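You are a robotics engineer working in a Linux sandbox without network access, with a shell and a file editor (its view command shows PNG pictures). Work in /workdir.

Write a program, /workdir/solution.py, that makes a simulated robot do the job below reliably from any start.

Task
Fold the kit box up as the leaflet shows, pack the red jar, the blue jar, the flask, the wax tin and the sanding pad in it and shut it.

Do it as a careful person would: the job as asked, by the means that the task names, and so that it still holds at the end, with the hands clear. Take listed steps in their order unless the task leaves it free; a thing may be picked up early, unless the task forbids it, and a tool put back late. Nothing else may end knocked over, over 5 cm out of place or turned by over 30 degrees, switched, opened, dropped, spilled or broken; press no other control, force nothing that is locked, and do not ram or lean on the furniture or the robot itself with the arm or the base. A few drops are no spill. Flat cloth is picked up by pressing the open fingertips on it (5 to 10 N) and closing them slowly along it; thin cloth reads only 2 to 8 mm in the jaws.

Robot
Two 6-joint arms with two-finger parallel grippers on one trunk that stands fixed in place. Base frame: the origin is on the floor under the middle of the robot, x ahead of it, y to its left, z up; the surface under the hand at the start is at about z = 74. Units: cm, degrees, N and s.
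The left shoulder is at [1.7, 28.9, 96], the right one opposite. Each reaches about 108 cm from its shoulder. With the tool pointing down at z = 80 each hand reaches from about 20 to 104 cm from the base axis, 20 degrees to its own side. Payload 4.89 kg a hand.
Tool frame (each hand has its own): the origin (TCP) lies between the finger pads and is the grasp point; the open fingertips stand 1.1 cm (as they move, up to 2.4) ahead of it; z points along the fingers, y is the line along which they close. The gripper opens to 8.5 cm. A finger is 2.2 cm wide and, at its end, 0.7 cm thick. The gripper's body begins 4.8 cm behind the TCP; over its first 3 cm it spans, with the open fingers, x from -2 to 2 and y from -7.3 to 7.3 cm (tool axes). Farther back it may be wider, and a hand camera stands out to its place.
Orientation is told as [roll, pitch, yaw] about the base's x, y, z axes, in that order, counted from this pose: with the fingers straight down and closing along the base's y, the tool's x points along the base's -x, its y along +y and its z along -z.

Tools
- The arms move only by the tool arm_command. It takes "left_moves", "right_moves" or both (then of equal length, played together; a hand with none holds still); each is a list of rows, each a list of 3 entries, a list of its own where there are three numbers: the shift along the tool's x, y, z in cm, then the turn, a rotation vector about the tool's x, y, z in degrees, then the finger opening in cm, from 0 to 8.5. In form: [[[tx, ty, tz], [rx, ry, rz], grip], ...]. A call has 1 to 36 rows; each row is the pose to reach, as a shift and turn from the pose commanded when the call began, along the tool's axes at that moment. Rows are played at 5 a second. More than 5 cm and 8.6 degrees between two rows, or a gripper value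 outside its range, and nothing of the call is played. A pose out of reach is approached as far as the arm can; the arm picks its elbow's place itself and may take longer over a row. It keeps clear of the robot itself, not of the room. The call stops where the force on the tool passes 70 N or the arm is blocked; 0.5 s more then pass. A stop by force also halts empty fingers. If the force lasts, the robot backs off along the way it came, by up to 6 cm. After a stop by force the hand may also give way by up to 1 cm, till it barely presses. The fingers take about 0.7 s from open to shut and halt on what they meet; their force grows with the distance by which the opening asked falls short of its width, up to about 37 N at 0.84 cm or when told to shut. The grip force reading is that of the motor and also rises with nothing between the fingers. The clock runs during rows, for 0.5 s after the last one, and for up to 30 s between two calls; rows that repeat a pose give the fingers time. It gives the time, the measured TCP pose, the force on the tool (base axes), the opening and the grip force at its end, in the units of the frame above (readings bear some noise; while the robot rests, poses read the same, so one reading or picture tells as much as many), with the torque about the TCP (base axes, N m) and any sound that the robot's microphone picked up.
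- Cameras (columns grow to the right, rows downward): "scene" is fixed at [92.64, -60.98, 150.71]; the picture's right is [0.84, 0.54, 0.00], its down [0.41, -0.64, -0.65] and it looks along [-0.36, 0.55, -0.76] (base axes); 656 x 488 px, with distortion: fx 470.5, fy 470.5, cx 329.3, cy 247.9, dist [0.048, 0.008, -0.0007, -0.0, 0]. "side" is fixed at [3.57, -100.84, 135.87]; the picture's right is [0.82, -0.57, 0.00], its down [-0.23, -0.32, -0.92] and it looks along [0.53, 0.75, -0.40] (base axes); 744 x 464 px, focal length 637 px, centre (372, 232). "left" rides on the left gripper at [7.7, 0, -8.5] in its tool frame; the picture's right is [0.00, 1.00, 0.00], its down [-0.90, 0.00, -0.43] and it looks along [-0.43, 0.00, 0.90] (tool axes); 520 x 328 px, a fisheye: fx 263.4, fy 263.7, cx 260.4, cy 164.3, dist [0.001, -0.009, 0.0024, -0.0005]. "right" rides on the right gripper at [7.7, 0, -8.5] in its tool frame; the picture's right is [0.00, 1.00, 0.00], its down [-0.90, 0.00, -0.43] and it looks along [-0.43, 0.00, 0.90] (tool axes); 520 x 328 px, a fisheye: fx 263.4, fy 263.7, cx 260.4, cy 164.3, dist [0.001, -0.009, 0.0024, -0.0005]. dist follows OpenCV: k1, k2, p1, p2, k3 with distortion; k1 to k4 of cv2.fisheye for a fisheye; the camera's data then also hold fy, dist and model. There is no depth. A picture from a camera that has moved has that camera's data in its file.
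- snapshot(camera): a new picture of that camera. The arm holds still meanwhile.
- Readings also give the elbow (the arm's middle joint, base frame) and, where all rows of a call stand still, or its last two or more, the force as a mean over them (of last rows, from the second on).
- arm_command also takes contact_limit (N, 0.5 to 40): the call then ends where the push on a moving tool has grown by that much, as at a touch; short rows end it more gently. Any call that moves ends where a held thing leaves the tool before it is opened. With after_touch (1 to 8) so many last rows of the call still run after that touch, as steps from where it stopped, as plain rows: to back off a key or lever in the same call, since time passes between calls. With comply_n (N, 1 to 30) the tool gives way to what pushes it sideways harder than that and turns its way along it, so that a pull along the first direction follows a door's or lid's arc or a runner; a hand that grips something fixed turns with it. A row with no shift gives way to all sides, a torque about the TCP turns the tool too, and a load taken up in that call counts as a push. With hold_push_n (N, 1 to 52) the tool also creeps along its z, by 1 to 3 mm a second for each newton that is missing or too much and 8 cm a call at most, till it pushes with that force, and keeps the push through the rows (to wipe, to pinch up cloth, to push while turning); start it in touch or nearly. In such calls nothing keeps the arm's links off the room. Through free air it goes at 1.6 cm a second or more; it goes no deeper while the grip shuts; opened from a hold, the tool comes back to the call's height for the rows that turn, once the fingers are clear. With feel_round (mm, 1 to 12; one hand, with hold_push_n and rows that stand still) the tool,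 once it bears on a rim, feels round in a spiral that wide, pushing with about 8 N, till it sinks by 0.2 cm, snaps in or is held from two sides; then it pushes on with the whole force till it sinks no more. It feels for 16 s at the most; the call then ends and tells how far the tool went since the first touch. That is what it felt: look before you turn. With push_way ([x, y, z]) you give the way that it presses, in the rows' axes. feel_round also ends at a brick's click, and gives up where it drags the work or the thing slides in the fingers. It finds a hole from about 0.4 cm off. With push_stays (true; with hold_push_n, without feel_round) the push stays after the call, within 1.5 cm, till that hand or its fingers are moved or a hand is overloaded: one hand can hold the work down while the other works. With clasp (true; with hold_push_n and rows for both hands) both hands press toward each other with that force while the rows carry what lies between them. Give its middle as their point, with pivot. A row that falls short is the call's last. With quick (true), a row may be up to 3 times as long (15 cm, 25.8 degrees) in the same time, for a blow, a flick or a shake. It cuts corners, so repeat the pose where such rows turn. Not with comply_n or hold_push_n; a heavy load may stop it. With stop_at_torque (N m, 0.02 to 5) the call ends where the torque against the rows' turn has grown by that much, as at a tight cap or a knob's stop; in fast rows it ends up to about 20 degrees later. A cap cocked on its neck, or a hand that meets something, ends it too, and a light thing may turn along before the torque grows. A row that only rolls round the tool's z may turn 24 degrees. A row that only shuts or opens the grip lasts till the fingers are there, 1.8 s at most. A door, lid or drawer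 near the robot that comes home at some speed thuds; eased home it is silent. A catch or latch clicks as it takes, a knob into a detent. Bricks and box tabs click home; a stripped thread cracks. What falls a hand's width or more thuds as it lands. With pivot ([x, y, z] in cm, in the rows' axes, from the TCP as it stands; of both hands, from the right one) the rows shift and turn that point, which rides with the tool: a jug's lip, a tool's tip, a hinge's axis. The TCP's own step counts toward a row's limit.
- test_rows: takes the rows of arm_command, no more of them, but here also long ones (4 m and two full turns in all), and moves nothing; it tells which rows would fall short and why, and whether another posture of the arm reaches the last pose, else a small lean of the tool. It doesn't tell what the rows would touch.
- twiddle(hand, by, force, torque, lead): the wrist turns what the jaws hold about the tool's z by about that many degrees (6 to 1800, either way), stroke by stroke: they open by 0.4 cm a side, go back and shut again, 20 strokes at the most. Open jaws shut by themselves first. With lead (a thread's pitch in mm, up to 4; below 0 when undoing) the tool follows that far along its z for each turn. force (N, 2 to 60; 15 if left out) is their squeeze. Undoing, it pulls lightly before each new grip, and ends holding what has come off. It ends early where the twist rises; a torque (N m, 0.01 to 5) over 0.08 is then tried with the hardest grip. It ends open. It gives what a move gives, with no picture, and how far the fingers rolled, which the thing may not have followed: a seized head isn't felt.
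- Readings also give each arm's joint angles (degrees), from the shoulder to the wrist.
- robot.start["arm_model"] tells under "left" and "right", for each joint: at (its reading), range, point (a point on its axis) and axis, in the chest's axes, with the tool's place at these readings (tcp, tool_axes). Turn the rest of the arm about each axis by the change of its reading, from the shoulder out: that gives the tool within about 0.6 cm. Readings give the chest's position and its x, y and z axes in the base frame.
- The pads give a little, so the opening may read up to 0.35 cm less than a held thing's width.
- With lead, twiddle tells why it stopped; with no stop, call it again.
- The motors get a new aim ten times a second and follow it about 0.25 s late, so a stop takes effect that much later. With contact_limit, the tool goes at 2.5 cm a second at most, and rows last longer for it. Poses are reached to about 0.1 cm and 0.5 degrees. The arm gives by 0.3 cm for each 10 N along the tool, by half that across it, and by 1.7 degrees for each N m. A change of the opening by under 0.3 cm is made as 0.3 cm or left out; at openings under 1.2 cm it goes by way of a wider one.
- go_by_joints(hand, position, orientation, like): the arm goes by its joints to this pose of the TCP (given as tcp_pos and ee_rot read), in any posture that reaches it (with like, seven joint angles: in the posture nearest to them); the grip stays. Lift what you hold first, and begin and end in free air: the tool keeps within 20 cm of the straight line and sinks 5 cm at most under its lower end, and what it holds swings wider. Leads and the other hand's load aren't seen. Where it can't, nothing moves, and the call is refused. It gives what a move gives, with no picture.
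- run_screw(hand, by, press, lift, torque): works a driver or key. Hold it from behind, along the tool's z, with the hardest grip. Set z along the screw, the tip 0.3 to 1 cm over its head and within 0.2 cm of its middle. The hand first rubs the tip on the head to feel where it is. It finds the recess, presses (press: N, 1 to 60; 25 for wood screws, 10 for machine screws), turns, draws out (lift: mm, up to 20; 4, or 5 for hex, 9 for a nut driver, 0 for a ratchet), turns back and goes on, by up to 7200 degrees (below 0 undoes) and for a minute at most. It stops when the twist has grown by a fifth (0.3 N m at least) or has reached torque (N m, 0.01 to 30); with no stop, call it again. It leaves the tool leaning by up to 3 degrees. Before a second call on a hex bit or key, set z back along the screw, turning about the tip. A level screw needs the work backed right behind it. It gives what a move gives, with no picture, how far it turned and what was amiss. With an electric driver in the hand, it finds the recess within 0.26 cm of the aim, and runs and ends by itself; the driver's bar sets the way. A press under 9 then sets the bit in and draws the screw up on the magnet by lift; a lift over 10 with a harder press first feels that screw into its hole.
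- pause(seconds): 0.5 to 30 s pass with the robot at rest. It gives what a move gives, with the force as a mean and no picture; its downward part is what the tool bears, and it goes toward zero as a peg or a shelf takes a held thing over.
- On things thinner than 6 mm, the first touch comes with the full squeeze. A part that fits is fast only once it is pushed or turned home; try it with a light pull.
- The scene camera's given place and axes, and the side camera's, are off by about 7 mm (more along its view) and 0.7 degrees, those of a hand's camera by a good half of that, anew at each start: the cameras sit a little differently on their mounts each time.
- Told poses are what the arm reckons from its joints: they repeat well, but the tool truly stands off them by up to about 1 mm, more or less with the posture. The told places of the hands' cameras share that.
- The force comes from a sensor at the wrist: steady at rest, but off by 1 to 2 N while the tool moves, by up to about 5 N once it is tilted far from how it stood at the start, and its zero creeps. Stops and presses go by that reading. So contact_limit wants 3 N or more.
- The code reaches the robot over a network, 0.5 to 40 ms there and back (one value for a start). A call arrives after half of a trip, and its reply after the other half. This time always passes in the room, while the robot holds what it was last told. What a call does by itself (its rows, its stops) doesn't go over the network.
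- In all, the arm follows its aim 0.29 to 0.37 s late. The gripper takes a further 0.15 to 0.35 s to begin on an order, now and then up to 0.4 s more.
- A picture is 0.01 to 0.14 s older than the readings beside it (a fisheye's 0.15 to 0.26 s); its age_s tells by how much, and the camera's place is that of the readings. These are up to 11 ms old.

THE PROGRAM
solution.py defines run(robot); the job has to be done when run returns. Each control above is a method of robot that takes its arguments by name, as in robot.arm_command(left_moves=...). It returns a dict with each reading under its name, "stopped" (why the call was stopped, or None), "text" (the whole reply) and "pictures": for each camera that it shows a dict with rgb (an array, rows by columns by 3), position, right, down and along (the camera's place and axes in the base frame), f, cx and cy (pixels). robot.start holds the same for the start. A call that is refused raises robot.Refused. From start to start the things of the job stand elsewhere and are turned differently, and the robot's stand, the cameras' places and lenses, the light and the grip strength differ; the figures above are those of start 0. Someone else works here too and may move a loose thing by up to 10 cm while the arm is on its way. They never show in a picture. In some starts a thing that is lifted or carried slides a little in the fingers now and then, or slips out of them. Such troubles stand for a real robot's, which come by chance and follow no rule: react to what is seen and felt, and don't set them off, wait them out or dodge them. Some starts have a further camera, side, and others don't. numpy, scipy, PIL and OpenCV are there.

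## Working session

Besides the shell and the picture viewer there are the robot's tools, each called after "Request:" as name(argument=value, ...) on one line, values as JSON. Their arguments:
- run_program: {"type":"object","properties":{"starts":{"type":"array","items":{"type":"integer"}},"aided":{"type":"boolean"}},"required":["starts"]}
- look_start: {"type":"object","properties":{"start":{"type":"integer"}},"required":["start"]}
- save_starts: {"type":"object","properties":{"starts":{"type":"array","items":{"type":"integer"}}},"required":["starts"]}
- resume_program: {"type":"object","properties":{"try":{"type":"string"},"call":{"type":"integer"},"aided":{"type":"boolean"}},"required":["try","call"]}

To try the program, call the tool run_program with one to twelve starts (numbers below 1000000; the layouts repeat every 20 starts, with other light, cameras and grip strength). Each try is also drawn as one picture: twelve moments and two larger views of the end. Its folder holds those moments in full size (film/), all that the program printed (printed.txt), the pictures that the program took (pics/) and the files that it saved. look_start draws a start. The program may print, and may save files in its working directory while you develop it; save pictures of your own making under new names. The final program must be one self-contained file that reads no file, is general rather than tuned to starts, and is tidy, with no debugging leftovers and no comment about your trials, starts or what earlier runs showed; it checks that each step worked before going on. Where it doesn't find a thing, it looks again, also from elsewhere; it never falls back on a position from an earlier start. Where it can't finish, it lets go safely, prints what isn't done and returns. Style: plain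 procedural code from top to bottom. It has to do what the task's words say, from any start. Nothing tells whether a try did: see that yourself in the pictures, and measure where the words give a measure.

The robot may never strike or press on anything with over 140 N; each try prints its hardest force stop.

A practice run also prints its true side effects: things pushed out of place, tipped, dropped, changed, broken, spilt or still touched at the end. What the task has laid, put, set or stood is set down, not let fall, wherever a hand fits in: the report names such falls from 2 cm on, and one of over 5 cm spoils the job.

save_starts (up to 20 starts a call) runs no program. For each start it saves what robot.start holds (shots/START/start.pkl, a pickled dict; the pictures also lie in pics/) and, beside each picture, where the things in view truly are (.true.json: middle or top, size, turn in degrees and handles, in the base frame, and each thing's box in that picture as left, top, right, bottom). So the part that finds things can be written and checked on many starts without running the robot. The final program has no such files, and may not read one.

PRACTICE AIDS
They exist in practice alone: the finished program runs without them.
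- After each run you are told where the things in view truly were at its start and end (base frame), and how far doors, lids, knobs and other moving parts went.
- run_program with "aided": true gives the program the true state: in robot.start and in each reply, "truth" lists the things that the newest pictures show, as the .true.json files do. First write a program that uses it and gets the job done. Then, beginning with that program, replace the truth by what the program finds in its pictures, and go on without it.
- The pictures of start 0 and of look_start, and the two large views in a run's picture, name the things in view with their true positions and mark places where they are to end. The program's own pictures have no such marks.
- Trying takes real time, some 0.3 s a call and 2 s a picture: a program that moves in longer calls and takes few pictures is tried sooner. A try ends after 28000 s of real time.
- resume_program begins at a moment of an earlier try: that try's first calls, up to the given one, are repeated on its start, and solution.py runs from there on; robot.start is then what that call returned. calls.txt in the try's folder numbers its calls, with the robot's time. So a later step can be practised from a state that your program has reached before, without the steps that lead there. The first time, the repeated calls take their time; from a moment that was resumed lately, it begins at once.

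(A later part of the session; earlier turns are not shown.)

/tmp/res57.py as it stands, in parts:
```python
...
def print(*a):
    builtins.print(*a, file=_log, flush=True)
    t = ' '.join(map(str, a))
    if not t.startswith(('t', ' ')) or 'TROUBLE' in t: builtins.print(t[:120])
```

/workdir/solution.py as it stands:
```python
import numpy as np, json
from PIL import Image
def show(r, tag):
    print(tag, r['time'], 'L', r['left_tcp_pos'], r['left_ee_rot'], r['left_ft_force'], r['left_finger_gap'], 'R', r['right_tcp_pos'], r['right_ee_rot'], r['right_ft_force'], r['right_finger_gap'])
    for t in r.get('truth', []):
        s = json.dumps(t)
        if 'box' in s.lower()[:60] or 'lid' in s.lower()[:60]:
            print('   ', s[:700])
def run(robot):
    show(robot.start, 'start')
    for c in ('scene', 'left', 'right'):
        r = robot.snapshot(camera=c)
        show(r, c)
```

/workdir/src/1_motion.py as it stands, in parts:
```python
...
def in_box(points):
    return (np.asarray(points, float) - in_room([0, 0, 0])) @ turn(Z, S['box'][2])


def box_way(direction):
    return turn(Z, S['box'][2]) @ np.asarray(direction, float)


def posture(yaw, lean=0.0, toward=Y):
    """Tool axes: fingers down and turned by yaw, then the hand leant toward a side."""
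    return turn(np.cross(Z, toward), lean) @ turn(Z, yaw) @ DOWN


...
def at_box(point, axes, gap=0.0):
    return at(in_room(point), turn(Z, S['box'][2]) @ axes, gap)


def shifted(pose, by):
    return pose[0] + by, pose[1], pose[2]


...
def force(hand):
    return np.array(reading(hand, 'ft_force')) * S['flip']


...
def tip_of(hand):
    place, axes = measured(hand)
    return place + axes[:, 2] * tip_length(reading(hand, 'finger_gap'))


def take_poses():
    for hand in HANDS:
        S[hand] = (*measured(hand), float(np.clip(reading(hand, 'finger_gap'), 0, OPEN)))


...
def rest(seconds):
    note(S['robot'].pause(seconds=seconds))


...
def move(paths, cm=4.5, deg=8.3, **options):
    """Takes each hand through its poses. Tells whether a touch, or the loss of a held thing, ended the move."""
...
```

Request:
resume_program(try="052_start105", call=481, aided=true)

```text
start 105: the program crashed; ended at 938 s after 1 calls; force stops 0; side effects: kitbox lid is still touched; picture: runs/053_start105/film.png
truly, at the start (base frame, cm): kit box middle [56.5, -0.1, 74.1], turned 39.0 degrees; red jar middle [73.0, -19.2, 75.5], turned 83.0 degrees; kit box inside top [56.4, 0.0, 74.3], turned 39.0 degrees; blue jar middle [57.5, -29.6, 75.5], turned 149.0 degrees; flask middle [53.2, -38.0, 75.1], turned 142.0 degrees; wax tin middle [58.0, 36.3, 75.0], turned -137.0 degrees; sanding pad middle [68.1, 46.2, 75.1], turned 179.0 degrees; kit box right back ear middle [59.5, 16.1, 74.1], turned to 0.0 degrees (shut 90.0, open 0.0); kit box left front ear middle [53.6, -16.2, 74.1], turned to -0.0 degrees (shut 90.0, open 0.0); kit box inner wall middle [67.2, -13.4, 74.1], turned to -0.0 degrees (shut 90.0, open 0.0); kit box right side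 middle [66.3, 7.7, 74.1], turned to -0.0 degrees (shut 90.0, open 0.0); kit box wall top middle [65.3, -11.0, 74.1], turned to -0.0 degrees (shut 90.0, open 0.0); kit box right lid wing middle [51.9, 23.9, 74.1], turned to 0.0 degrees (shut 90.0, open 0.0); kit box front wall middle [63.4, -8.6, 74.1], turned to -0.0 degrees (shut 90.0, open 0.0); kit box back wall middle [49.7, 8.5, 74.1], turned to -0.0 degrees (shut 90.0, open 0.0); kit box left side middle [46.8, -7.8, 74.1], turned to 0.0 degrees (shut 90.0, open 0.0)
truly, at the end (base frame, cm): kit box middle [58.7, 3.0, 74.1], turned 6.0 degrees; red jar middle [57.7, -1.1, 75.8], turned 168.0 degrees; kit box inside top [58.7, 3.2, 74.3], turned 6.0 degrees; blue jar middle [63.3, 7.3, 75.8], turned -167.0 degrees; flask middle [63.6, 1.1, 75.4], turned 143.0 degrees; wax tin middle [53.0, 2.0, 75.3], turned -141.0 degrees; sanding pad middle [57.1, 7.6, 75.4], turned -176.0 degrees; kit box back wall middle [57.8, 11.3, 76.9], turned to 87.2 degrees (shut 90.0, open 0.0); kit box lid middle [58.6, 3.8, 80.6], turned to 85.7 degrees (shut 90.0, open 0.0); kit box right back ear middle [64.6, 11.6, 76.9], turned to 89.4 degrees (shut 90.0, open 0.0); kit box left back ear middle [51.2, 10.1, 76.9], turned to 89.5 degrees (shut 90.0, open 0.0); kit box wall top middle [59.6, -4.8, 79.6], turned to 94.3 degrees (shut 90.0, open 0.0); kit box lid flap middle [59.5, -3.9, 79.2], turned to 92.0 degrees (shut 90.0, open 0.0); kit box right lid wing middle [67.6, 4.2, 78.5], turned to 96.9 degrees (shut 90.0, open 0.0); kit box left lid wing middle [49.8, 2.2, 78.5], turned to 95.5 degrees (shut 90.0, open 0.0); kit box front wall middle [59.6, -5.1, 76.9], turned to 89.5 degrees (shut 90.0, open 0.0)
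truly, parts that move: kit box right back ear turns from 90 (shut) to 0 (open) degrees: 0 at the start, -56.5 to 150 on the way, 89.4 at the end; kit box left front ear turns from 90 (shut) to 0 (open) degrees: -0 at the start, -61.3 to 151.7 on the way, 89.6 at the end; kit box inner wall turns from 90 (shut) to 0 (open) degrees: -0 at the start, -0 to 108.5 on the way, 85 at the end; kit box right side turns from 90 (shut) to 0 (open) degrees: -0 at the start, -0 to 154.3 on the way, 89.8 at the end; kit box wall top turns from 90 (shut) to 0 (open) degrees: -0 at the start, -0 to 98 on the way, 94.3 at the end; kit box right lid wing turns from 90 (shut) to 0 (open) degrees: 0 at the start, 0 to 166.8 on the way, 96.9 at the end; kit box front wall turns from 90 (shut) to 0 (open) degrees: -0 at the start, -0 to 90.5 on the way, 89.5 at the end; kit box back wall turns from 90 (shut) to 0 (open) degrees: -0 at the start, -0 to 90.5 on the way, 87.2 at the end
6.0, "tilt": 0, "foot_top_z": [74.0, 74.3]}
    {"name": "kit box inside", "top": [58.7, 3.2, 74.3], "size": [16.6, 12.6], "yaw": 6.0}
    {"name": "kit box back wall", "centre": [57.8, 11.3, 76.9], "moves": "turns", "axis": [0.99, 0.11, 0.0], "pivot": [57.8, 11.1, 74.1], "now": 87.2, "shut_open": [90.0, 0.0]}
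    {"name": "kit box lid", "centre": [58.6, 3.8, 80.6], "moves": "turns", "axis": [0.99, 0.11, 0.0], "pivot": [57.8, 11.4, 79.6], "now": 85.7, "shut_open": [90.0, 0.0]}
    {"name": "kit box right back ear", "centre": [64.6, 11.6, 76.9], "handles": [[62.3, 11.3, 76.5]], "moves": "turns", "axis": [0.0, 0.0, 1.0], "pivot": [67.5, 11.8, 77.0], "now": 89.4, "shut_open": [90.0, 0.0]}
    {"name": "kit box left back ear", "centre": [51.2, 10.1, 76.9], "handles": [[53.5, 10.3, 75.8]], "moves": "turns", "axis": [0.0, 0.0, -1.0], "pivot": [48.3, 9.7, 77.0], "now": 89.5, "shut_open": [90.0, 0.0]}
    {"name": "kit box wall top", "centre": [59.6, -4.8, 79.6], "moves": "turns", "axis": [-0.99, -0.11, 0.0], "pivot": [59.6, -5.1, 79.6], "now": 94.3, "shut_open": [90.0, 0.0]}
    {"name": "kit box lid flap", "centre": [59.5, -3.9, 79.2], "handles": [[59.5, -4.0, 77.7]], "moves": "turns", "axis": [0.99, 0.11, 0.0], "pivot": [59.5, -3.7, 81.5], "now": 92.0, "shut_open": [90.0, 0.0]}
    {"name": "kit box right lid wing", "centre": [67.6, 4.2, 78.5], "handles": [[67.6, 2.7, 77.0]], "moves": "turns", "axis": [-0.11, 0.99, -0.12], "pivot": [67.8, 4.8, 80.6], "now": 96.9, "shut_open": [90.0, 0.0]}
    {"name": "kit box left lid wing", "centre": [49.8, 2.2, 78.5], "handles": [[50.1, 0.8, 76.9]], "moves": "turns", "axis": [0.11, -0.99, 0.12], "pivot": [49.5, 2.8, 80.6], "now": 95.5, "shut_open": [90.0, 0.0]}
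    {"name": "kit box front wall", "centre": [59.6, -5.1, 76.9], "moves": "turns", "axis": [-0.99, -0.11, 0.0], "pivot": [59.6, -5.1, 74.1], "now": 89.5, "shut_open": [90.0, 0.0]}
Traceback (most recent call last):
  File "solution.py", line 13, in run
    show(r, c)
    ~~~~^^^^^^
  File "solution.py", line 4, in show
    print(tag, r['time'], 'L', r['left_tcp_pos'], r['left_ee_rot'], r['left_ft_force'], r['left_finger_gap'], 'R', r['right_tcp_pos'], r['right_ee_rot'], r['right_ft_force'], r['right_finger_gap'])
               ~^^^^^^^^
KeyError: 'time'
```

```bash
cd /workdir; head -c 700 runs/053_start105/printed.txt; ls runs/053_start105 runs/053_start105/film runs/053_start105/pics; cat runs/052_start105/printed.txt
```

```text
start 938.5 L [58.18, 8.76, 80.39] [-19.5, -0.3, 6.1] [-1.2, -0.2, 11.5] 7.42 R [60.13, -9.71, 86.84] [-0.2, -9.9, 97.1] [0.3, -0.2, -0.1] 0.0
    {"name": "kit box", "centre": [58.7, 3.0, 74.1], "size": [19.3, 16.3, 0.3], "yaw": 6.0, "tilt": 0, "foot_top_z": [74.0, 74.3]}
    {"name": "kit box inside", "top": [58.7, 3.2, 74.3], "size": [16.6, 12.6], "yaw": 6.0}
    {"name": "kit box back wall", "centre": [57.8, 11.3, 76.9], "moves": "turns", "axis": [0.99, 0.11, 0.0], "pivot": [57.8, 11.1, 74.1], "now": 87.2, "shut_open": [90.0, 0.0]}
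    {"name": "kit box lid", "centre": [58.6, 3.8, 80.6], "moves": "turns", "axis": [0.99, 0.11, 0.0], "pivot": [57.8, 11.4, 79.6], "now": 85.7, "shut_open": [runs/053_start105:
calls.txt
film
film.png
pics
printed.txt
solution.py

runs/053_start105/film:
00_0s.png
01_42s.png
02_86s.png
03_126s.png
04_179s.png
05_255s.png
06_319s.png
07_443s.png
08_614s.png
09_757s.png
10_887s.png
11_938s.png

runs/053_start105/pics:
537_scene.json
537_scene.png
Trying to shut the box: the lid does not stay shut.
The box is folded, packed and shut.
```

View /workdir/runs/053_start105/film.png

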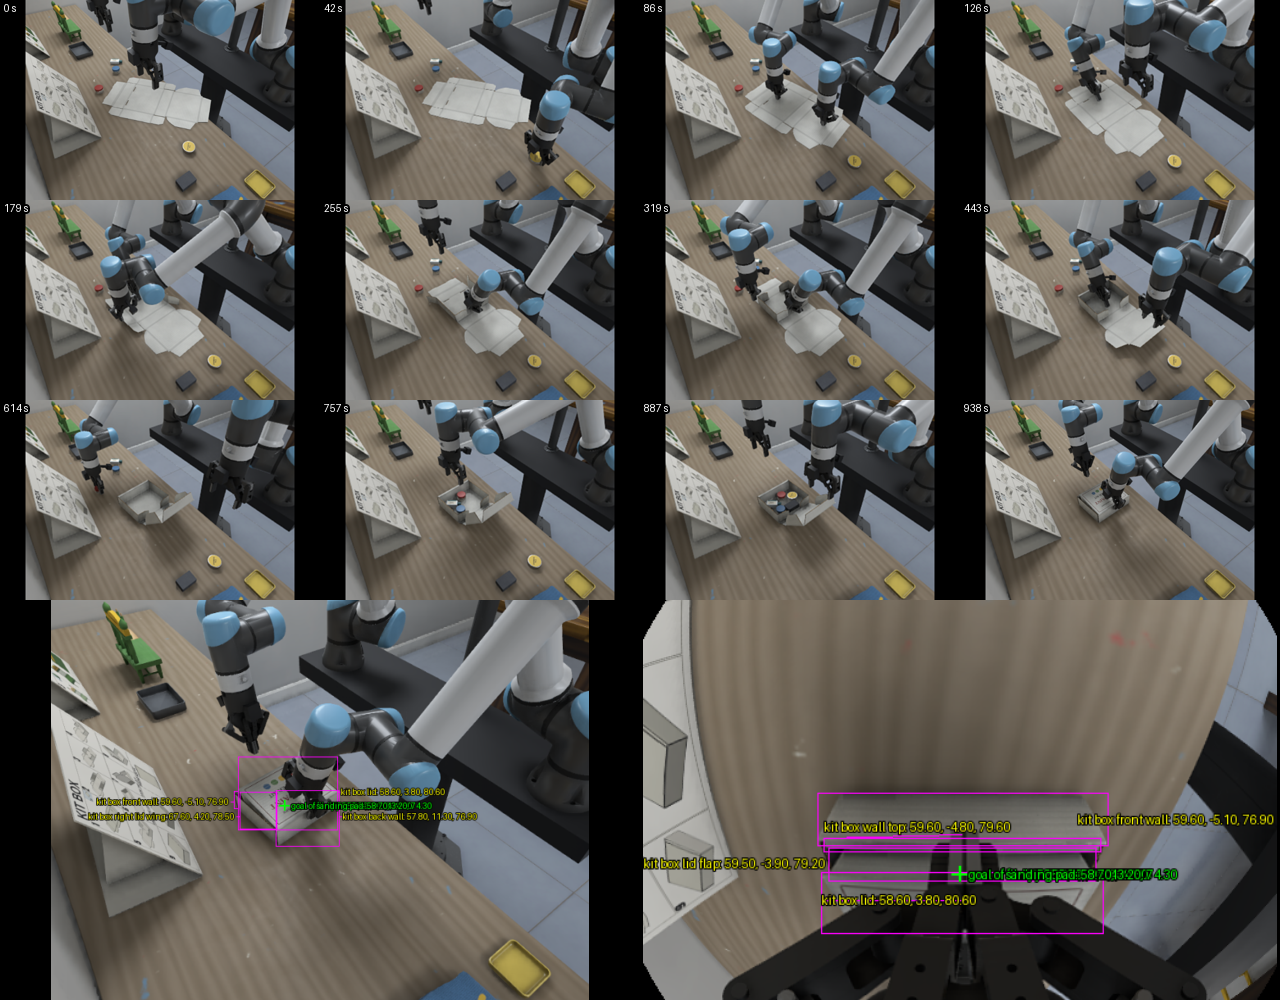

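```bash
cd /workdir && cat dev/overlay.py | head -120
```

```text
# ======== debug overlay
import pickle, time as _time, os
np.set_printoptions(precision=2, suppress=True, linewidth=220)
D = dict(ang={}, true={}, n=0, box=None)
NAMES = {'left side': 'near side', 'right side': 'far side', 'lid flap': 'flap', 'left lid wing': 'near wing', 'right lid wing': 'far wing',
         'left front ear': 'near front ear', 'right front ear': 'far front ear', 'left back ear': 'near back ear', 'right back ear': 'far back ear'}
def _short(n): return ''.join(w[0] for w in n.split()) if n.startswith(('near', 'far')) else n.replace(' wall', '').replace('wall ', '')
def _absorb(reply):
    for t in reply.get('truth') or []:
        D['true'][t['name']] = t
def true_folds():
    out = {}
    for n, t in D['true'].items():
        if 'now' in t and n.startswith('kit box '):
            n = n[8:]
            if S['flip'][1] < 0: n = n.replace('left', '@').replace('right', 'left').replace('@', 'right')
            out[NAMES.get(n, n)] = t['now']
    return out
def true_box():
    b = D['true'].get('kit box')
    if not b: return None
    f = S['flip']; c = np.array(b['centre']) * f
    return np.array([c[0], c[1], wrap(b['yaw'] if f[1] > 0 else 180 - b['yaw'])])
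def now(): return f"t{S['reply']['time']:.0f}"
def tstate():
    b = D['true'].get('kit box')
    return '' if not b else f"box {true_box()} tilt {b['tilt']} " + ' '.join(f'{_short(n)}={a:.0f}' for n, a in sorted(true_folds().items()) if abs(a) > 1.5)
def _vstate():
    b = D['true'].get('kit box')
    return '' if not b else f"tilt {b['tilt']} " + ' '.join(f'{_short(n)}={a:.0f}' for n, a in sorted(true_folds().items()) if n in ('back wall', 'lid', 'flap'))
_note = note
def note(reply):
    _absorb(reply); _note(reply)
    for l in reply['text'].split('\n'):
        if l.startswith('heard'): print('  ', now(), l[:90])
    if reply.get('stopped') and 'changed' not in reply['stopped']: print('  ', now(), 'STOP', reply['stopped'][:100])
    if VERBOSE and 'box' in S:
        print('     ', now(), *[f"{h[0]} {in_box(tip_of(h)).round(1)} F{force(h).round()}" for h in HANDS if np.linalg.norm(tip_of(h) - D.get('last' + h, 0)) > 0.15], _vstate() if VERBOSE > 1 else '')
    for h in HANDS: D['last' + h] = tip_of(h)
def _boxes(gap):
    g = gap/2; L = tip_length(gap); out = []
    for s in (-1, 1):
        out += [((0, s*(g+0.45), L-1.9), (1.1, 0.5, 1.9)), ((0, s*(0.7*g+2.3), -3), (1.4, 1.5, 1.2))]
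    out += [((0, 0, -6.3), (1.9, 5.8+0.35*g, 1.7)), ((0, 0, -13.5), (3.3, 3.3, 5.5)), ((7.65, 0, -9.35), (1.65, 2.2, 1.9)), ((-4.1, 0, -9.7), (1.1, 2, 2.3)), ((0, 0, -24.5), (4.5, 4.5, 5.5))]
    return np.array([o[0] for o in out], float), np.array([o[1] for o in out], float)
_G = np.array([[i, j, k] for i in (-1, -.5, 0, .5, 1) for j in (-1, -.5, 0, .5, 1) for k in (-1, -.5, 0, .5, 1) if max(abs(i), abs(j), abs(k)) == 1])
def hand_gap(a, b):
    best = 99
    if np.linalg.norm(a[0]-b[0]) > 45: return best
    for u, v in ((a, b), (b, a)):
        c, h = _boxes(u[2]); P = (c[:, None]+h[:, None]*_G).reshape(-1, 3)@u[1].T+u[0]
        c, h = _boxes(v[2]); Q = (P-v[0])@v[1]
        d = np.abs(Q[:, None]-c)-h
        best = min(best, (np.linalg.norm(np.maximum(d, 0), axis=2)+np.minimum(d.max(2), 0)).min())
    return best
_play = play
def play(rows, options):
    n = len(next(iter(rows.values())))
    still = {h: (*measured(h), S[h][2]) for h in HANDS}
    d = [hand_gap(*[rows[h][i] if h in rows else still[h] for h in HANDS]) for i in range(n)]
    if min(d) < 0.7: print(f"   !! hands {min(d):.1f} apart at {now()} row {np.argmin(d)}/{n}")
    r = _play(rows, options)
    for h in rows:
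        err = measured(h)[0] - rows[h][-1][0]
        if not r and np.linalg.norm(err) > 0.9 and np.linalg.norm(force(h)) < 3 and 'hold_push_n' not in options: print('  ', now(), h, 'short', err)
    return r
def _raw(p): return {k: v for k, v in p.items() if k not in ('smooth', 'grey', 'warmth', 'green', 'black', 'card', 'woody')}
def _state(): return pickle.loads(pickle.dumps({k: v for k, v in S.items() if k not in ('robot', 'reply', 'room', 'heights')}))
_photograph = photograph
def photograph(*hands):
    rest(0.6)
    out = []
    for hand in hands:
        r = S['robot'].snapshot(camera=real(hand)); _absorb(r)
        out.append(develop(dict(r['pictures'][real(hand)], camera=real(hand))))
    D['n'] += 1
    pickle.dump(dict(pictures=[_raw(p) for p in out], S=_state(), true=D['true'], folds=true_folds(), box=true_box(), time=S['reply']['time']), open(f"look{D['n']:03d}.pkl", 'wb'))
    return out
_measure = measure
def measure(pictures, names):
    t = _time.process_time()
    try:
        _measure(pictures, names)
    finally:
        tb, tf = true_box(), true_folds()
        if tb is not None:
            bad = ' '.join(f"{_short(n)}:{S['fold'][n]:.0f}/{a:.0f}" for n, a in tf.items() if n in names or abs(S['fold'][n] - a) > 5)
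            print(f"  {now()} look{D['n']} err {S['box'] - tb} {bad}")
        else:
            print(f"  {now()} look{D['n']} {S['box']}", ' '.join(f"{_short(n)}:{S['fold'][n]:.0f}" for n in names))
    if OVERRIDE and tb is not None:
        S['fold'] = {n: (tf.get(n, a) if abs(tf.get(n, a)) > 1 else 0.0) for n, a in S['fold'].items()}
        if np.abs(S['box'] - tb)[:2].max() > 0.2 or abs(S['box'][2] - tb[2]) > 1: S['box'] = tb
def _save_state(tag):
    pickle.dump({k: v for k, v in S.items() if k not in ('robot', 'reply')}, open(f"state_{tag}.pkl", 'wb'))
def _traced(name, show=lambda r, *a: ''):
    f = globals()[name]
    def g(*a, **k):
        try:
            r = f(*a, **k)
        except Trouble as e:
            print(now(), name, 'TROUBLE', e, [f'{in_box(tip_of(h))} F{force(h)}' for h in HANDS] if 'box' in S else '', tstate()); raise
        print(now(), name, show(r, *a))
        return r
    globals()[name] = g
def _thing_err(name):
    t = D['true'].get(name)
    if not t: return ''
    c = np.array(t['centre']) * S['flip']
    return f"err {S['things'][name][:2] - c[:2]} z {c[2] - TABLE:.1f} tilt {t['tilt']}" + ('' if is_round(name) else f" yaw {wrap(S['things'][name][2] - t['yaw'] * S['flip'][1], 180):.0f}")
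_traced('survey', lambda r: f"{S['box']} {tstate()}")
_traced('drag_blank', lambda r, g: f"goal {g} got {S['box']} {tstate()}")
_traced('take_hold', lambda r, n, h: f"{n} {h} {r} plain {S['held'].get(h, {}).get('plain')} rise {S['rise'][n]} gap {reading(h, 'finger_gap')}")
_traced('set_down', lambda r, h, p, *a: f"{h} {r} {p}")
_traced('pack', lambda r, n: f"{n} {in_tray(n)} {_thing_err(n)}")
_traced('carry_out', lambda r, w, *a: f"{w} {tstate()}")
_carry_out = carry_out
def carry_out(what, *a):
```

```bash
cd /workdir && cat src/2_box_sight.py
```

```text
# ---------------------------------------------------------------- the box as a model

HALF = 0.15
NEAR, FAR = -1, 1
END = {NEAR: 'near ', FAR: 'far '}


def strip(y0, half0, y1, half1):
    return [(-half0, y0), (half0, y0), (half1, y1), (-half1, y1)]


def box_model():
    """Hinges as name: (parent, point, way out), and convex pieces of card as (name, corners), all lying flat."""
    hinges = {'front wall': ('base', -8.16 * Y, -Y), 'wall top': ('front wall', -13.68 * Y, -Y),
              'inner wall': ('wall top', -14.35 * Y, -Y), 'back wall': ('base', 8.16 * Y, Y),
              'lid': ('back wall', 13.65 * Y, Y), 'flap': ('lid', 28.96 * Y, Y)}
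    pieces = [('base', strip(-8.16, 9.65, 8.16, 9.65)), ('front wall', strip(-8.16, 9.75, -13.68, 9.75)),
              ('wall top', strip(-13.68, 9.45, -14.35, 9.45)), ('inner wall', strip(-14.35, 9.38, -19.55, 9.12)),
              ('back wall', strip(8.16, 9.75, 13.65, 9.75)), ('lid', strip(13.65, 9.22, 28.96, 9.22)),
              ('flap', strip(28.96, 8.7, 33.58, 7.6))]
    ear = np.array([(10, 7.82), (15, 7.82), (15, 11.8), (14, 13.77), (10, 13.77)])
    wing = np.array([(9.22, 14.3), (10.3, 14.45), (11.6, 15.55), (12.8, 17.25), (13.88, 19.4), (13.88, 26.4), (9.22, 28.35)])
    for sx, end in END.items():
        hinges[end + 'side'] = 'base', 9.65 * sx * X, sx * X
        hinges[end + 'front ear'] = end + 'side', -7.82 * Y, -Y
        hinges[end + 'back ear'] = end + 'side', 7.82 * Y, Y
        hinges[end + 'wing'] = 'lid', 9.22 * sx * X, sx * X
        pieces += [(end + 'side', np.array([(9.65, -7.82), (15.2, -7.82), (15.2, 7.82), (9.65, 7.82)]) * [sx, 1]),
                   (end + 'front ear', ear * [sx, -1]), (end + 'back ear', ear * [sx, 1]), (end + 'wing', wing * [sx, 1]),
                   ('inner wall', np.add(strip(-19.55, 1.65, -19.87, 1.65), [5.35 * sx, 0]))]
    return hinges, [(name, np.array(corners, float)) for name, corners in pieces]


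def piece_sides(corners):
    """For each side of a convex piece: its start, its run and its outward normal."""
    runs = np.roll(corners, -1, 0) - corners
    normals = runs[:, ::-1] * [1, -1] / np.linalg.norm(runs, axis=1)[:, None]
    return corners, runs, normals * np.sign(((corners - corners.mean(0)) * normals).sum(1))[:, None]


def beyond_piece(corners, points):
    """About how far flat points lie outside a piece; below 0 inside it."""
    starts, _, normals = piece_sides(corners)
    return (points @ normals.T - (starts * normals).sum(1)).max(-1)


def model_tables():
    """Each piece as a slab of planes, points along the edges of its faces, and points spread over it."""
    slabs, edges, spread = [], [], []
    grid = np.stack(np.meshgrid(np.arange(-16, 16, 0.5), np.arange(-20, 34, 0.5)), -1).reshape(-1, 2) + 0.1
    for name, corners in PIECES:
        index = PANELS.index(name)
        starts, runs, normals = piece_sides(corners)
        joined = np.min([beyond_piece(other, starts + runs / 2 + 0.05 * normals) for _, other in PIECES], 0) < 0
        slabs.append((index, np.vstack([np.c_[normals, 0 * joined], Z, -Z]),
                      np.r_[(starts * normals).sum(1), 2 * HALF, 0], np.r_[joined, True, True]))
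        for start, side in zip(starts, runs):
            length = np.linalg.norm(side)
            for s in np.arange(0.5, length - 0.4, 0.7):
                edges += [(index, *(start + side * s / length), z, *(side / length), 0) for z in (0, 2 * HALF)]
        spread += [(index, *point, HALF) for point in grid[beyond_piece(corners, grid) < 0]]
    return slabs, np.array(edges), np.array(spread)


HINGES, PIECES = box_model()
PANELS = ['base', *HINGES]
SLABS, EDGES, SPREAD = model_tables()


def panel_frames(box, folds):
    """For each panel the rotation and the shift that take its flat coordinates to the room."""
    frames = {'base': (turn(Z, box[2]), np.array([box[0], box[1], TABLE]))}
    for name, (parent, point, out) in HINGES.items():
        axes, shift = frames[parent]
        fold, pivot = turn(np.cross(out, Z), folds[name]), point + HALF * Z
        frames[name] = axes @ fold, axes @ (pivot - fold @ pivot) + shift
    axes, shifts = (np.array(part) for part in zip(*frames.values()))
    lying_axes, lying_shift = frames[S['lies on']]
    rock = axes[0] @ lying_axes.T
    return rock @ axes, (shifts - lying_shift) @ rock.T + shifts[0]


def on_panels(frames, table, along=0.0):
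    """Rows of EDGES or SPREAD as points of the room."""
    index = table[:, 0].astype(int)
    points = table[:, 1:4] + (along * table[:, 4:7] if along else 0)
    return np.einsum('nij,nj->ni', frames[0][index], points) + frames[1][index]


def shows_white(frames, eye, rays):
    """Whether each ray meets a white face of the card first, not a brown cut edge or the table."""
    nearest, white = np.full(len(rays), np.inf), np.zeros(len(rays), bool)
    for index, normals, offsets, is_white in SLABS:
        planes = normals @ frames[0][index].T
        rate = rays @ planes.T + 1e-12
        distance = (offsets - planes @ (eye - frames[1][index])) / rate
        entries = np.where(rate < 0, distance, -np.inf)
        entry = entries.max(1)
        hit = (entry < np.where(rate > 0, distance, np.inf).min(1)) & (entry > 0) & (entry < nearest)
        nearest[hit], white[hit] = entry[hit], is_white[entries.argmax(1)[hit]]
    return white


# ---------------------------------------------------------------- pictures

def camera_of(picture, mount=None):
    """Place and axes of a picture's camera, corrected for the way it truly sits on its mount."""
    mount = S['mount'][picture['camera']] if mount is None else mount
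    axes = np.array([picture['right'], picture['down'], picture['along']]) * S['flip']
    return picture['position'] * S['flip'] + mount[:3] @ axes, turn(mount[3:], 1) @ axes


def fisheye(picture, angle):
    return angle * (1 + sum(k * angle ** (2 * i + 2) for i, k in enumerate(picture['dist'][:4])))


def project(picture, points, mount=None):
    eye, axes = camera_of(picture, mount)
    local = (points - eye) @ axes.T
    radius = np.maximum(np.hypot(local[..., 0], local[..., 1]), 1e-9)
    scale = fisheye(picture, np.minimum(np.arctan2(radius, local[..., 2]), 1.5)) / radius
    return local[..., :2] * scale[..., None] * [picture['f'], picture['fy']] + [picture['cx'], picture['cy']]


def unproject(picture, pixel, height):
    """The point at this height over the table that a pixel shows."""
    eye, axes = camera_of(picture)
    flat = (pixel - np.array([picture['cx'], picture['cy']])) / [picture['f'], picture['fy']]
    radius, angles = max(np.linalg.norm(flat), 1e-9), np.linspace(0, 1.5, 300)
    angle = np.interp(radius, fisheye(picture, angles), angles)
    ray = np.r_[flat / radius * np.sin(angle), np.cos(angle)] @ axes
    return eye + ray * (TABLE + height - eye[2]) / min(ray[2], -0.05)


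def sample(image, pixels):
    """The image between its pixels; not a number outside it."""
    return ndimage.map_coordinates(image, [pixels[..., 1], pixels[..., 0]], order=1, cval=np.nan)


def hue(rgb):
    """Warmth (red over blue) and greenness, both free of brightness."""
    red, green, blue = np.moveaxis(np.log(rgb + 4.0), -1, 0)
    return red - blue, green - (red + blue) / 2


def wood_colour(picture):
    """The bench's colour in a view from high up: the warmer part of what lies at its level under the hands."""
    grid = np.stack(np.meshgrid(np.arange(45, 85), np.arange(-50, 50), [TABLE]), -1).reshape(-1, 3)
    rgb = np.stack([sample(picture['smooth'][..., i], project(picture, grid)) for i in range(3)], -1)
    rgb = rgb[np.nan_to_num(rgb[:, 1]) > 0.6 * np.nanmedian(rgb[:, 1])]
    warmth = hue(rgb)[0]
    return np.median(rgb[(warmth > np.percentile(warmth, 65)) & (warmth < np.percentile(warmth, 95))], 0)


def develop(picture):
    """Adds maps of brightness, of hue against white, of bare wood, and one that rises on white card."""
    rgb = picture['rgb'].astype(np.float32)
    picture['smooth'] = cv2.GaussianBlur(rgb, (0, 0), 1.2)
    if picture['camera'] not in S['wood']:
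        S['wood'][picture['camera']] = wood_colour(picture)
    wood = S['wood'][picture['camera']]
    grey = picture['smooth'].mean(2)
    level = np.percentile(grey, 70)
    warmth, green = np.array(hue(picture['smooth'])) - (np.array(hue(wood)) - [0.21, 0.01])[:, None, None]
    black = ndimage.binary_opening(grey < 0.28 * level, np.ones((5, 5)))
    card = cv2.GaussianBlur(rgb[..., 2] / wood[2] - 0.9 * rgb[..., 0] / wood[0], (0, 0), 0.8) * wood.mean() / (0.35 * level)
    picture.update(grey=grey / level, warmth=warmth, green=green, black=ndimage.binary_dilation(black, iterations=4))
    picture['card'] = np.where(picture['black'], np.nan, card)
    picture['woody'] = 1.0 * ((np.abs(warmth - 0.25) < 0.13) & (np.abs(green - 0.01) < 0.045) & (grey > 0.3 * level))
    return picture


def photograph(*hands):
    rest(0.6)
    return [develop(dict(S['robot'].snapshot(camera=real(hand))['pictures'][real(hand)], camera=real(hand))) for hand in hands]


# ---------------------------------------------------------------- fitting the model to pictures

def visible_edges(picture, frames, edges):
    """The edge points that should show white on one side only, their pixels, and the way to the other side."""
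    eye, _ = camera_of(picture)
    points, ahead = on_panels(frames, edges), on_panels(frames, edges, 0.1)
    across = np.cross(points - eye, ahead - points)
    across *= 0.1 / np.maximum(np.linalg.norm(across, axis=1), 1e-9)[:, None]
    white = shows_white(frames, eye, np.vstack([points + across, points - across]) - eye).reshape(2, -1)
    pixels = project(picture, points)
    runs = project(picture, ahead) - pixels
    normals = runs[:, ::-1] * [1, -1] / np.maximum(np.linalg.norm(runs, axis=1), 1e-9)[:, None]
    outward = np.sign(((project(picture, points + across) - pixels) * normals).sum(1)) * np.where(white[0], -1, 1)
    keep = (white[0] != white[1]) & (np.linalg.norm(runs, axis=1) > 0.15) & np.isfinite(sample(picture['card'], pixels))
    return edges[keep], pixels[keep], (normals * outward[:, None])[keep]


def steps_across(picture, pixels, normals, radius):
    """Offsets along each normal, and how much the card map drops at each of them."""
    offsets = np.arange(-radius - 1.5, radius + 1.6, 0.5)
    line = pixels[:, None] + offsets[:, None] * normals[:, None]
    level = sum(sample(picture['card'], line + s * (normals[:, ::-1] * [1, -1])[:, None]) for s in (-2, 0, 2)) / 3
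    return offsets[3:-3], np.nan_to_num(level[:, :-6] - level[:, 6:])


def match_edges(picture, frames, radius):
    """The model's edge points for which an edge is found nearby, where that is, and how many were looked for."""
    edges, pixels, normals = visible_edges(picture, frames, EDGES)
    offsets, drop = steps_across(picture, pixels, normals, radius)
    best = (drop * np.exp(-0.5 * (offsets / (1.3 * radius)) ** 2)).argmax(1).clip(1, len(offsets) - 2)
    before, peak, after = (drop[np.arange(len(drop)), best + k] for k in (-1, 0, 1))
    fine = 0.5 * (before - after) / np.minimum(before - 2 * peak + after, -1e-6)
    good = (peak > 0.1) & (np.abs(fine) < 1.5)
    found = pixels + (offsets[best] + 0.5 * fine)[:, None] * normals
    return edges[good], found[good], normals[good], len(edges)


def is_loose(name):
    """Whether a fold's angle may have changed: it has been creased, and the locked front wall does not hold it."""
    return abs(S['fold'][name]) > 2 and name not in S['locked']


def fit_box(pictures, radii=(10, 6, 3, 3), calibrate=False):
    """Refines the box's place and folds, or else its place and the cameras' mounts. Gives the share of edges that fit."""
    def unpack(values):
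        if calibrate:
            return values[:3], S['fold'], dict(zip(HANDS, values[3:].reshape(2, 6)))
        return values[:3], dict(zip(HINGES, values[3:])), S['mount']

    def misses(values):
        box, folds, mounts = unpack(values)
        frames = panel_frames(box, folds)
        return np.concatenate([((project(picture, on_panels(frames, edges), mounts[picture['camera']]) - found) * normals).sum(1)
                               for picture, (edges, found, normals, _) in zip(pictures, matches)])

    if calibrate:
        values = np.r_[S['box'], S['mount']['left'], S['mount']['right']]
        expected, spread = np.r_[S['box'], np.zeros(12)], np.r_[3, 3, 6, np.full(12, 0.4)]
    else:
        values = np.r_[S['box'], [S['fold'][name] for name in HINGES]]
        expected, spread = values.copy(), np.r_[1, 1, 2, [3.0 if is_loose(name) else 0.01 for name in HINGES]]
    for radius in radii:
        matches = [match_edges(picture, panel_frames(S['box'], S['fold']), radius) for picture in pictures]
        miss = misses(values)
        slope = np.stack([(misses(values + 0.01 * step) - miss) / 0.01 for step in np.eye(len(values))], 1)
        change = np.zeros(len(values))
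        for scale in np.geomspace(radius / 2, max(0.6, radius / 6), 6):
            weighted = slope.T / (1 + ((miss + slope @ change) / scale) ** 2)
            change = np.linalg.solve(weighted @ slope + np.diag(spread ** -2.0), (expected - values) / spread ** 2 - weighted @ miss)
        values = values + change
        S['box'], S['fold'], S['mount'] = unpack(values)
    return (np.abs(misses(values)) < 1.5).sum() / max(60, sum(match[3] for match in matches))


def edge_evidence(picture, frames, panels):
    """How well the edges of these panels agree with the picture."""
    _, pixels, normals = visible_edges(picture, frames, EDGES[np.isin(EDGES[:, 0], panels)])
    return (np.clip(steps_across(picture, pixels, normals, 1.5)[1].max(1) / 0.2, 0, 1) - 0.4).sum()


def find_fold(pictures, name):
    """Tries all angles for one fold: the edges and the white area of the panels that it moves should fit."""
    angles = np.arange(-50 if 'ear' in name else 0, 112, 2.0) + 0.01
    shapes = [panel_frames(S['box'], {**S['fold'], name: angle}) for angle in angles]
    panels = np.flatnonzero(np.abs(shapes[0][0] - shapes[-1][0]).max((1, 2)) > 0.1)
    swept = np.vstack([on_panels(frames, SPREAD[np.isin(SPREAD[:, 0], panels)]) for frames in shapes[::3]])
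    scores = np.zeros(len(angles))
    for picture in pictures:
        eye = camera_of(picture)[0]
        points = swept[np.unique(np.int32(project(picture, swept) / 2.5), axis=0, return_index=True)[1]]
        points = points[::max(1, len(points) // 1200)]
        pixels = project(picture, points)
        white = np.clip((0.12 - sample(picture['warmth'], pixels)) / 0.07, -1, 1)
        white = np.nan_to_num(white * (1 - sample(1.0 * picture['black'], pixels)))
        scores += [edge_evidence(picture, frames, panels) + 0.25 * white @ shows_white(frames, eye, points - eye) for frames in shapes]
    S['fold'] = {**S['fold'], name: angles[np.argmax(ndimage.gaussian_filter1d(scores, 0.7, mode='nearest'))]}
```

```bash
cd /workdir && cat src/*.py > solution.py && cat >> solution.py <<'E'


def trace(*a): print(*a)
def show(tag):
    r = S['robot'].snapshot(camera='scene')
    d = {t['name'][8:]: t['now'] for t in r['truth'] if 'now' in t and t['name'][8:] in ('lid', 'back wall', 'lid flap', 'front wall')}
    b = [t for t in r['truth'] if t['name'] == 'kit box']
    print(tag, d, b and (b[0]['centre'], b[0]['yaw'], b[0]['tilt']), *[f"{h} {in_box(tip_of(h)).round(2)} F{force(h).round()}" for h in HANDS])
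def run(robot):
    S.update(robot=robot, reply=robot.start, flip=np.ones(3), held={}, clicks=0)
    take_poses()
    S['box'] = np.array([58.7, 3.0, 6.0])
    show('start')
    axes = posture(90, 10, -Y)
    move({FRONT_HAND: at_box([0, -5.3, 9.5], axes)})
    for z in (6.5, 6.0, 5.7, 5.4, 5.1):
        print(move({FRONT_HAND: at_box([0, -5.3, z], axes)}, cm=0.7, contact_limit=18))
        show(f'z {z}')
    rest(2)
    move({FRONT_HAND: shifted(S[FRONT_HAND], box_way([0, -2, 6]))}, cm=1)
    show('F left')
    move({LID_HAND: shifted(S[LID_HAND], box_way([0, 3, 8]))}, cm=1)
    show('B left')
    rest(10)
    show('rested')
E
```

```text
(no output)
```

Request:
resume_program(try="052_start105", call=481, aided=true)

```text
start 105: the program ran to its end; ended at 964 s after 19 calls; force stops 0; side effects: none; picture: runs/054_start105/film.png
truly, at the start (base frame, cm): kit box middle [56.5, -0.1, 74.1], turned 39.0 degrees; red jar middle [73.0, -19.2, 75.5], turned 83.0 degrees; kit box inside top [56.4, 0.0, 74.3], turned 39.0 degrees; blue jar middle [57.5, -29.6, 75.5], turned 149.0 degrees; flask middle [53.2, -38.0, 75.1], turned 142.0 degrees; wax tin middle [58.0, 36.3, 75.0], turned -137.0 degrees; sanding pad middle [68.1, 46.2, 75.1], turned 179.0 degrees; kit box right back ear middle [59.5, 16.1, 74.1], turned to 0.0 degrees (shut 90.0, open 0.0); kit box left front ear middle [53.6, -16.2, 74.1], turned to -0.0 degrees (shut 90.0, open 0.0); kit box inner wall middle [67.2, -13.4, 74.1], turned to -0.0 degrees (shut 90.0, open 0.0); kit box right side middle [66.3, 7.7, 74.1], turned to -0.0 degrees (shut 90.0, open 0.0); kit box wall top middle [65.3, -11.0, 74.1], turned to -0.0 degrees (shut 90.0, open 0.0); kit box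 right lid wing middle [51.9, 23.9, 74.1], turned to 0.0 degrees (shut 90.0, open 0.0); kit box front wall middle [63.4, -8.6, 74.1], turned to -0.0 degrees (shut 90.0, open 0.0); kit box back wall middle [49.7, 8.5, 74.1], turned to -0.0 degrees (shut 90.0, open 0.0); kit box left side middle [46.8, -7.8, 74.1], turned to 0.0 degrees (shut 90.0, open 0.0)
truly, at the end (base frame, cm): kit box wall top middle [59.6, -4.8, 79.6], turned to 94.2 degrees (shut 90.0, open 0.0); kit box front wall middle [59.6, -5.1, 76.9], turned to 89.5 degrees (shut 90.0, open 0.0); kit box inner wall middle [59.6, -4.4, 76.9], turned to 85.0 degrees (shut 90.0, open 0.0); kit box lid flap middle [59.5, -4.0, 76.7], turned to 85.2 degrees (shut 90.0, open 0.0); kit box back wall middle [57.8, 11.2, 76.9], turned to 87.9 degrees (shut 90.0, open 0.0); kit box lid middle [58.7, 3.7, 79.3], turned to 94.6 degrees (shut 90.0, open 0.0); kit box left back ear middle [51.2, 10.1, 76.9], turned to 89.5 degrees (shut 90.0, open 0.0); kit box left lid wing middle [49.7, 2.5, 77.2], turned to 95.4 degrees (shut 90.0, open 0.0); kit box right lid wing middle [67.6, 4.4, 77.2], turned to 96.5 degrees (shut 90.0, open 0.0); kit box left side middle [49.2, 1.9, 76.9], turned to 90.1 degrees (shut 90.0, open 0.0); kit box right side middle [68.3, 4.1, 76.9], turned to 89.8 degrees (shut 90.0, open 0.0); leaflet middle [92.5, -12.1, 87.3], turned -95.0 degrees
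truly, parts that move: kit box right back ear turns from 90 (shut) to 0 (open) degrees: 0 at the start, 0 to 0 on the way, 0 at the end; kit box left front ear turns from 90 (shut) to 0 (open) degrees: -0 at the start, -0 to -0 on the way, -0 at the end; kit box inner wall turns from 90 (shut) to 0 (open) degrees: -0 at the start, -0 to 85 on the way, 85 at the end; kit box right side turns from 90 (shut) to 0 (open) degrees: -0 at the start, -0 to 89.8 on the way, 89.8 at the end; kit box wall top turns from 90 (shut) to 0 (open) degrees: -0 at the start, -0 to 94.3 on the way, 94.2 at the end; kit box right lid wing turns from 90 (shut) to 0 (open) degrees: 0 at the start, 0 to 96.9 on the way, 96.5 at the end; kit box front wall turns from 90 (shut) to 0 (open) degrees: -0 at the start, -0 to 89.5 on the way, 89.5 at the end; kit box back wall turns from 90 (shut) to 0 (open) degrees: -0 at the start, -0 to 87.9 on the way, 87.9 at the end
start {'back wall': 87.2, 'lid': 85.7, 'lid flap': 92.0, 'front wall': 89.5} [] left [0.09 5.29 5.  ] F[-1. -0. 12.] right [  0.09 -12.38  10.48] F[ 0. -0. -0.]
False
z 6.5 {'back wall': 87.8, 'lid': 93.8, 'lid flap': 86.0, 'front wall': 89.5} [] left [0.03 5.42 4.39] F[0. 2. 0.] right [ 0.01 -5.34  6.51] F[ 0. -0.  1.]
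False
z 6.0 {'back wall': 87.8, 'lid': 93.8, 'lid flap': 86.0, 'front wall': 89.5} [] left [0.04 5.42 4.38] F[0. 2. 0.] right [ 0.01 -5.33  6.03] F[ 0. -0.  1.]
False
z 5.7 {'back wall': 87.8, 'lid': 93.8, 'lid flap': 86.0, 'front wall': 89.5} [] left [0.03 5.42 4.39] F[0. 2. 0.] right [ 0.01 -5.32  5.7 ] F[ 0. -1.  1.]
False
z 5.4 {'back wall': 87.8, 'lid flap': 85.6, 'lid': 94.2, 'front wall': 89.5} [] left [0.03 5.42 4.39] F[0. 2. 0.] right [ 0.   -5.31  5.44] F[ 1. -0.  2.]
False
z 5.1 {'back wall': 87.9, 'lid flap': 85.2, 'lid': 94.6, 'front wall': 89.5} [] left [0.03 5.42 4.39] F[0. 2. 0.] right [ 0.02 -5.33  5.31] F[-0. -1.  6.]
F left {'back wall': 87.9, 'lid': 94.6, 'front wall': 89.5, 'lid flap': 85.2} [] left [0.03 5.42 4.39] F[0. 2. 1.] right [ 1.000e-02 -7.290e+00  1.108e+01] F[ 0. -0. -0.]
B left {'front wall': 89.5, 'lid flap': 85.2, 'back wall': 87.9, 'lid': 94.6} [] left [ 0.03  8.37 12.53] F[ 0.  1. -0.] right [ 0.   -7.29 11.08] F[ 0. -0. -0.]
rested {'front wall': 89.5, 'lid flap': 85.2, 'back wall': 87.9, 'lid': 94.6} [] left [ 0.04  8.37 12.53] F[-0.  1. -0.] right [ 0.   -7.29 11.08] F[ 0. -0. -0.]
```

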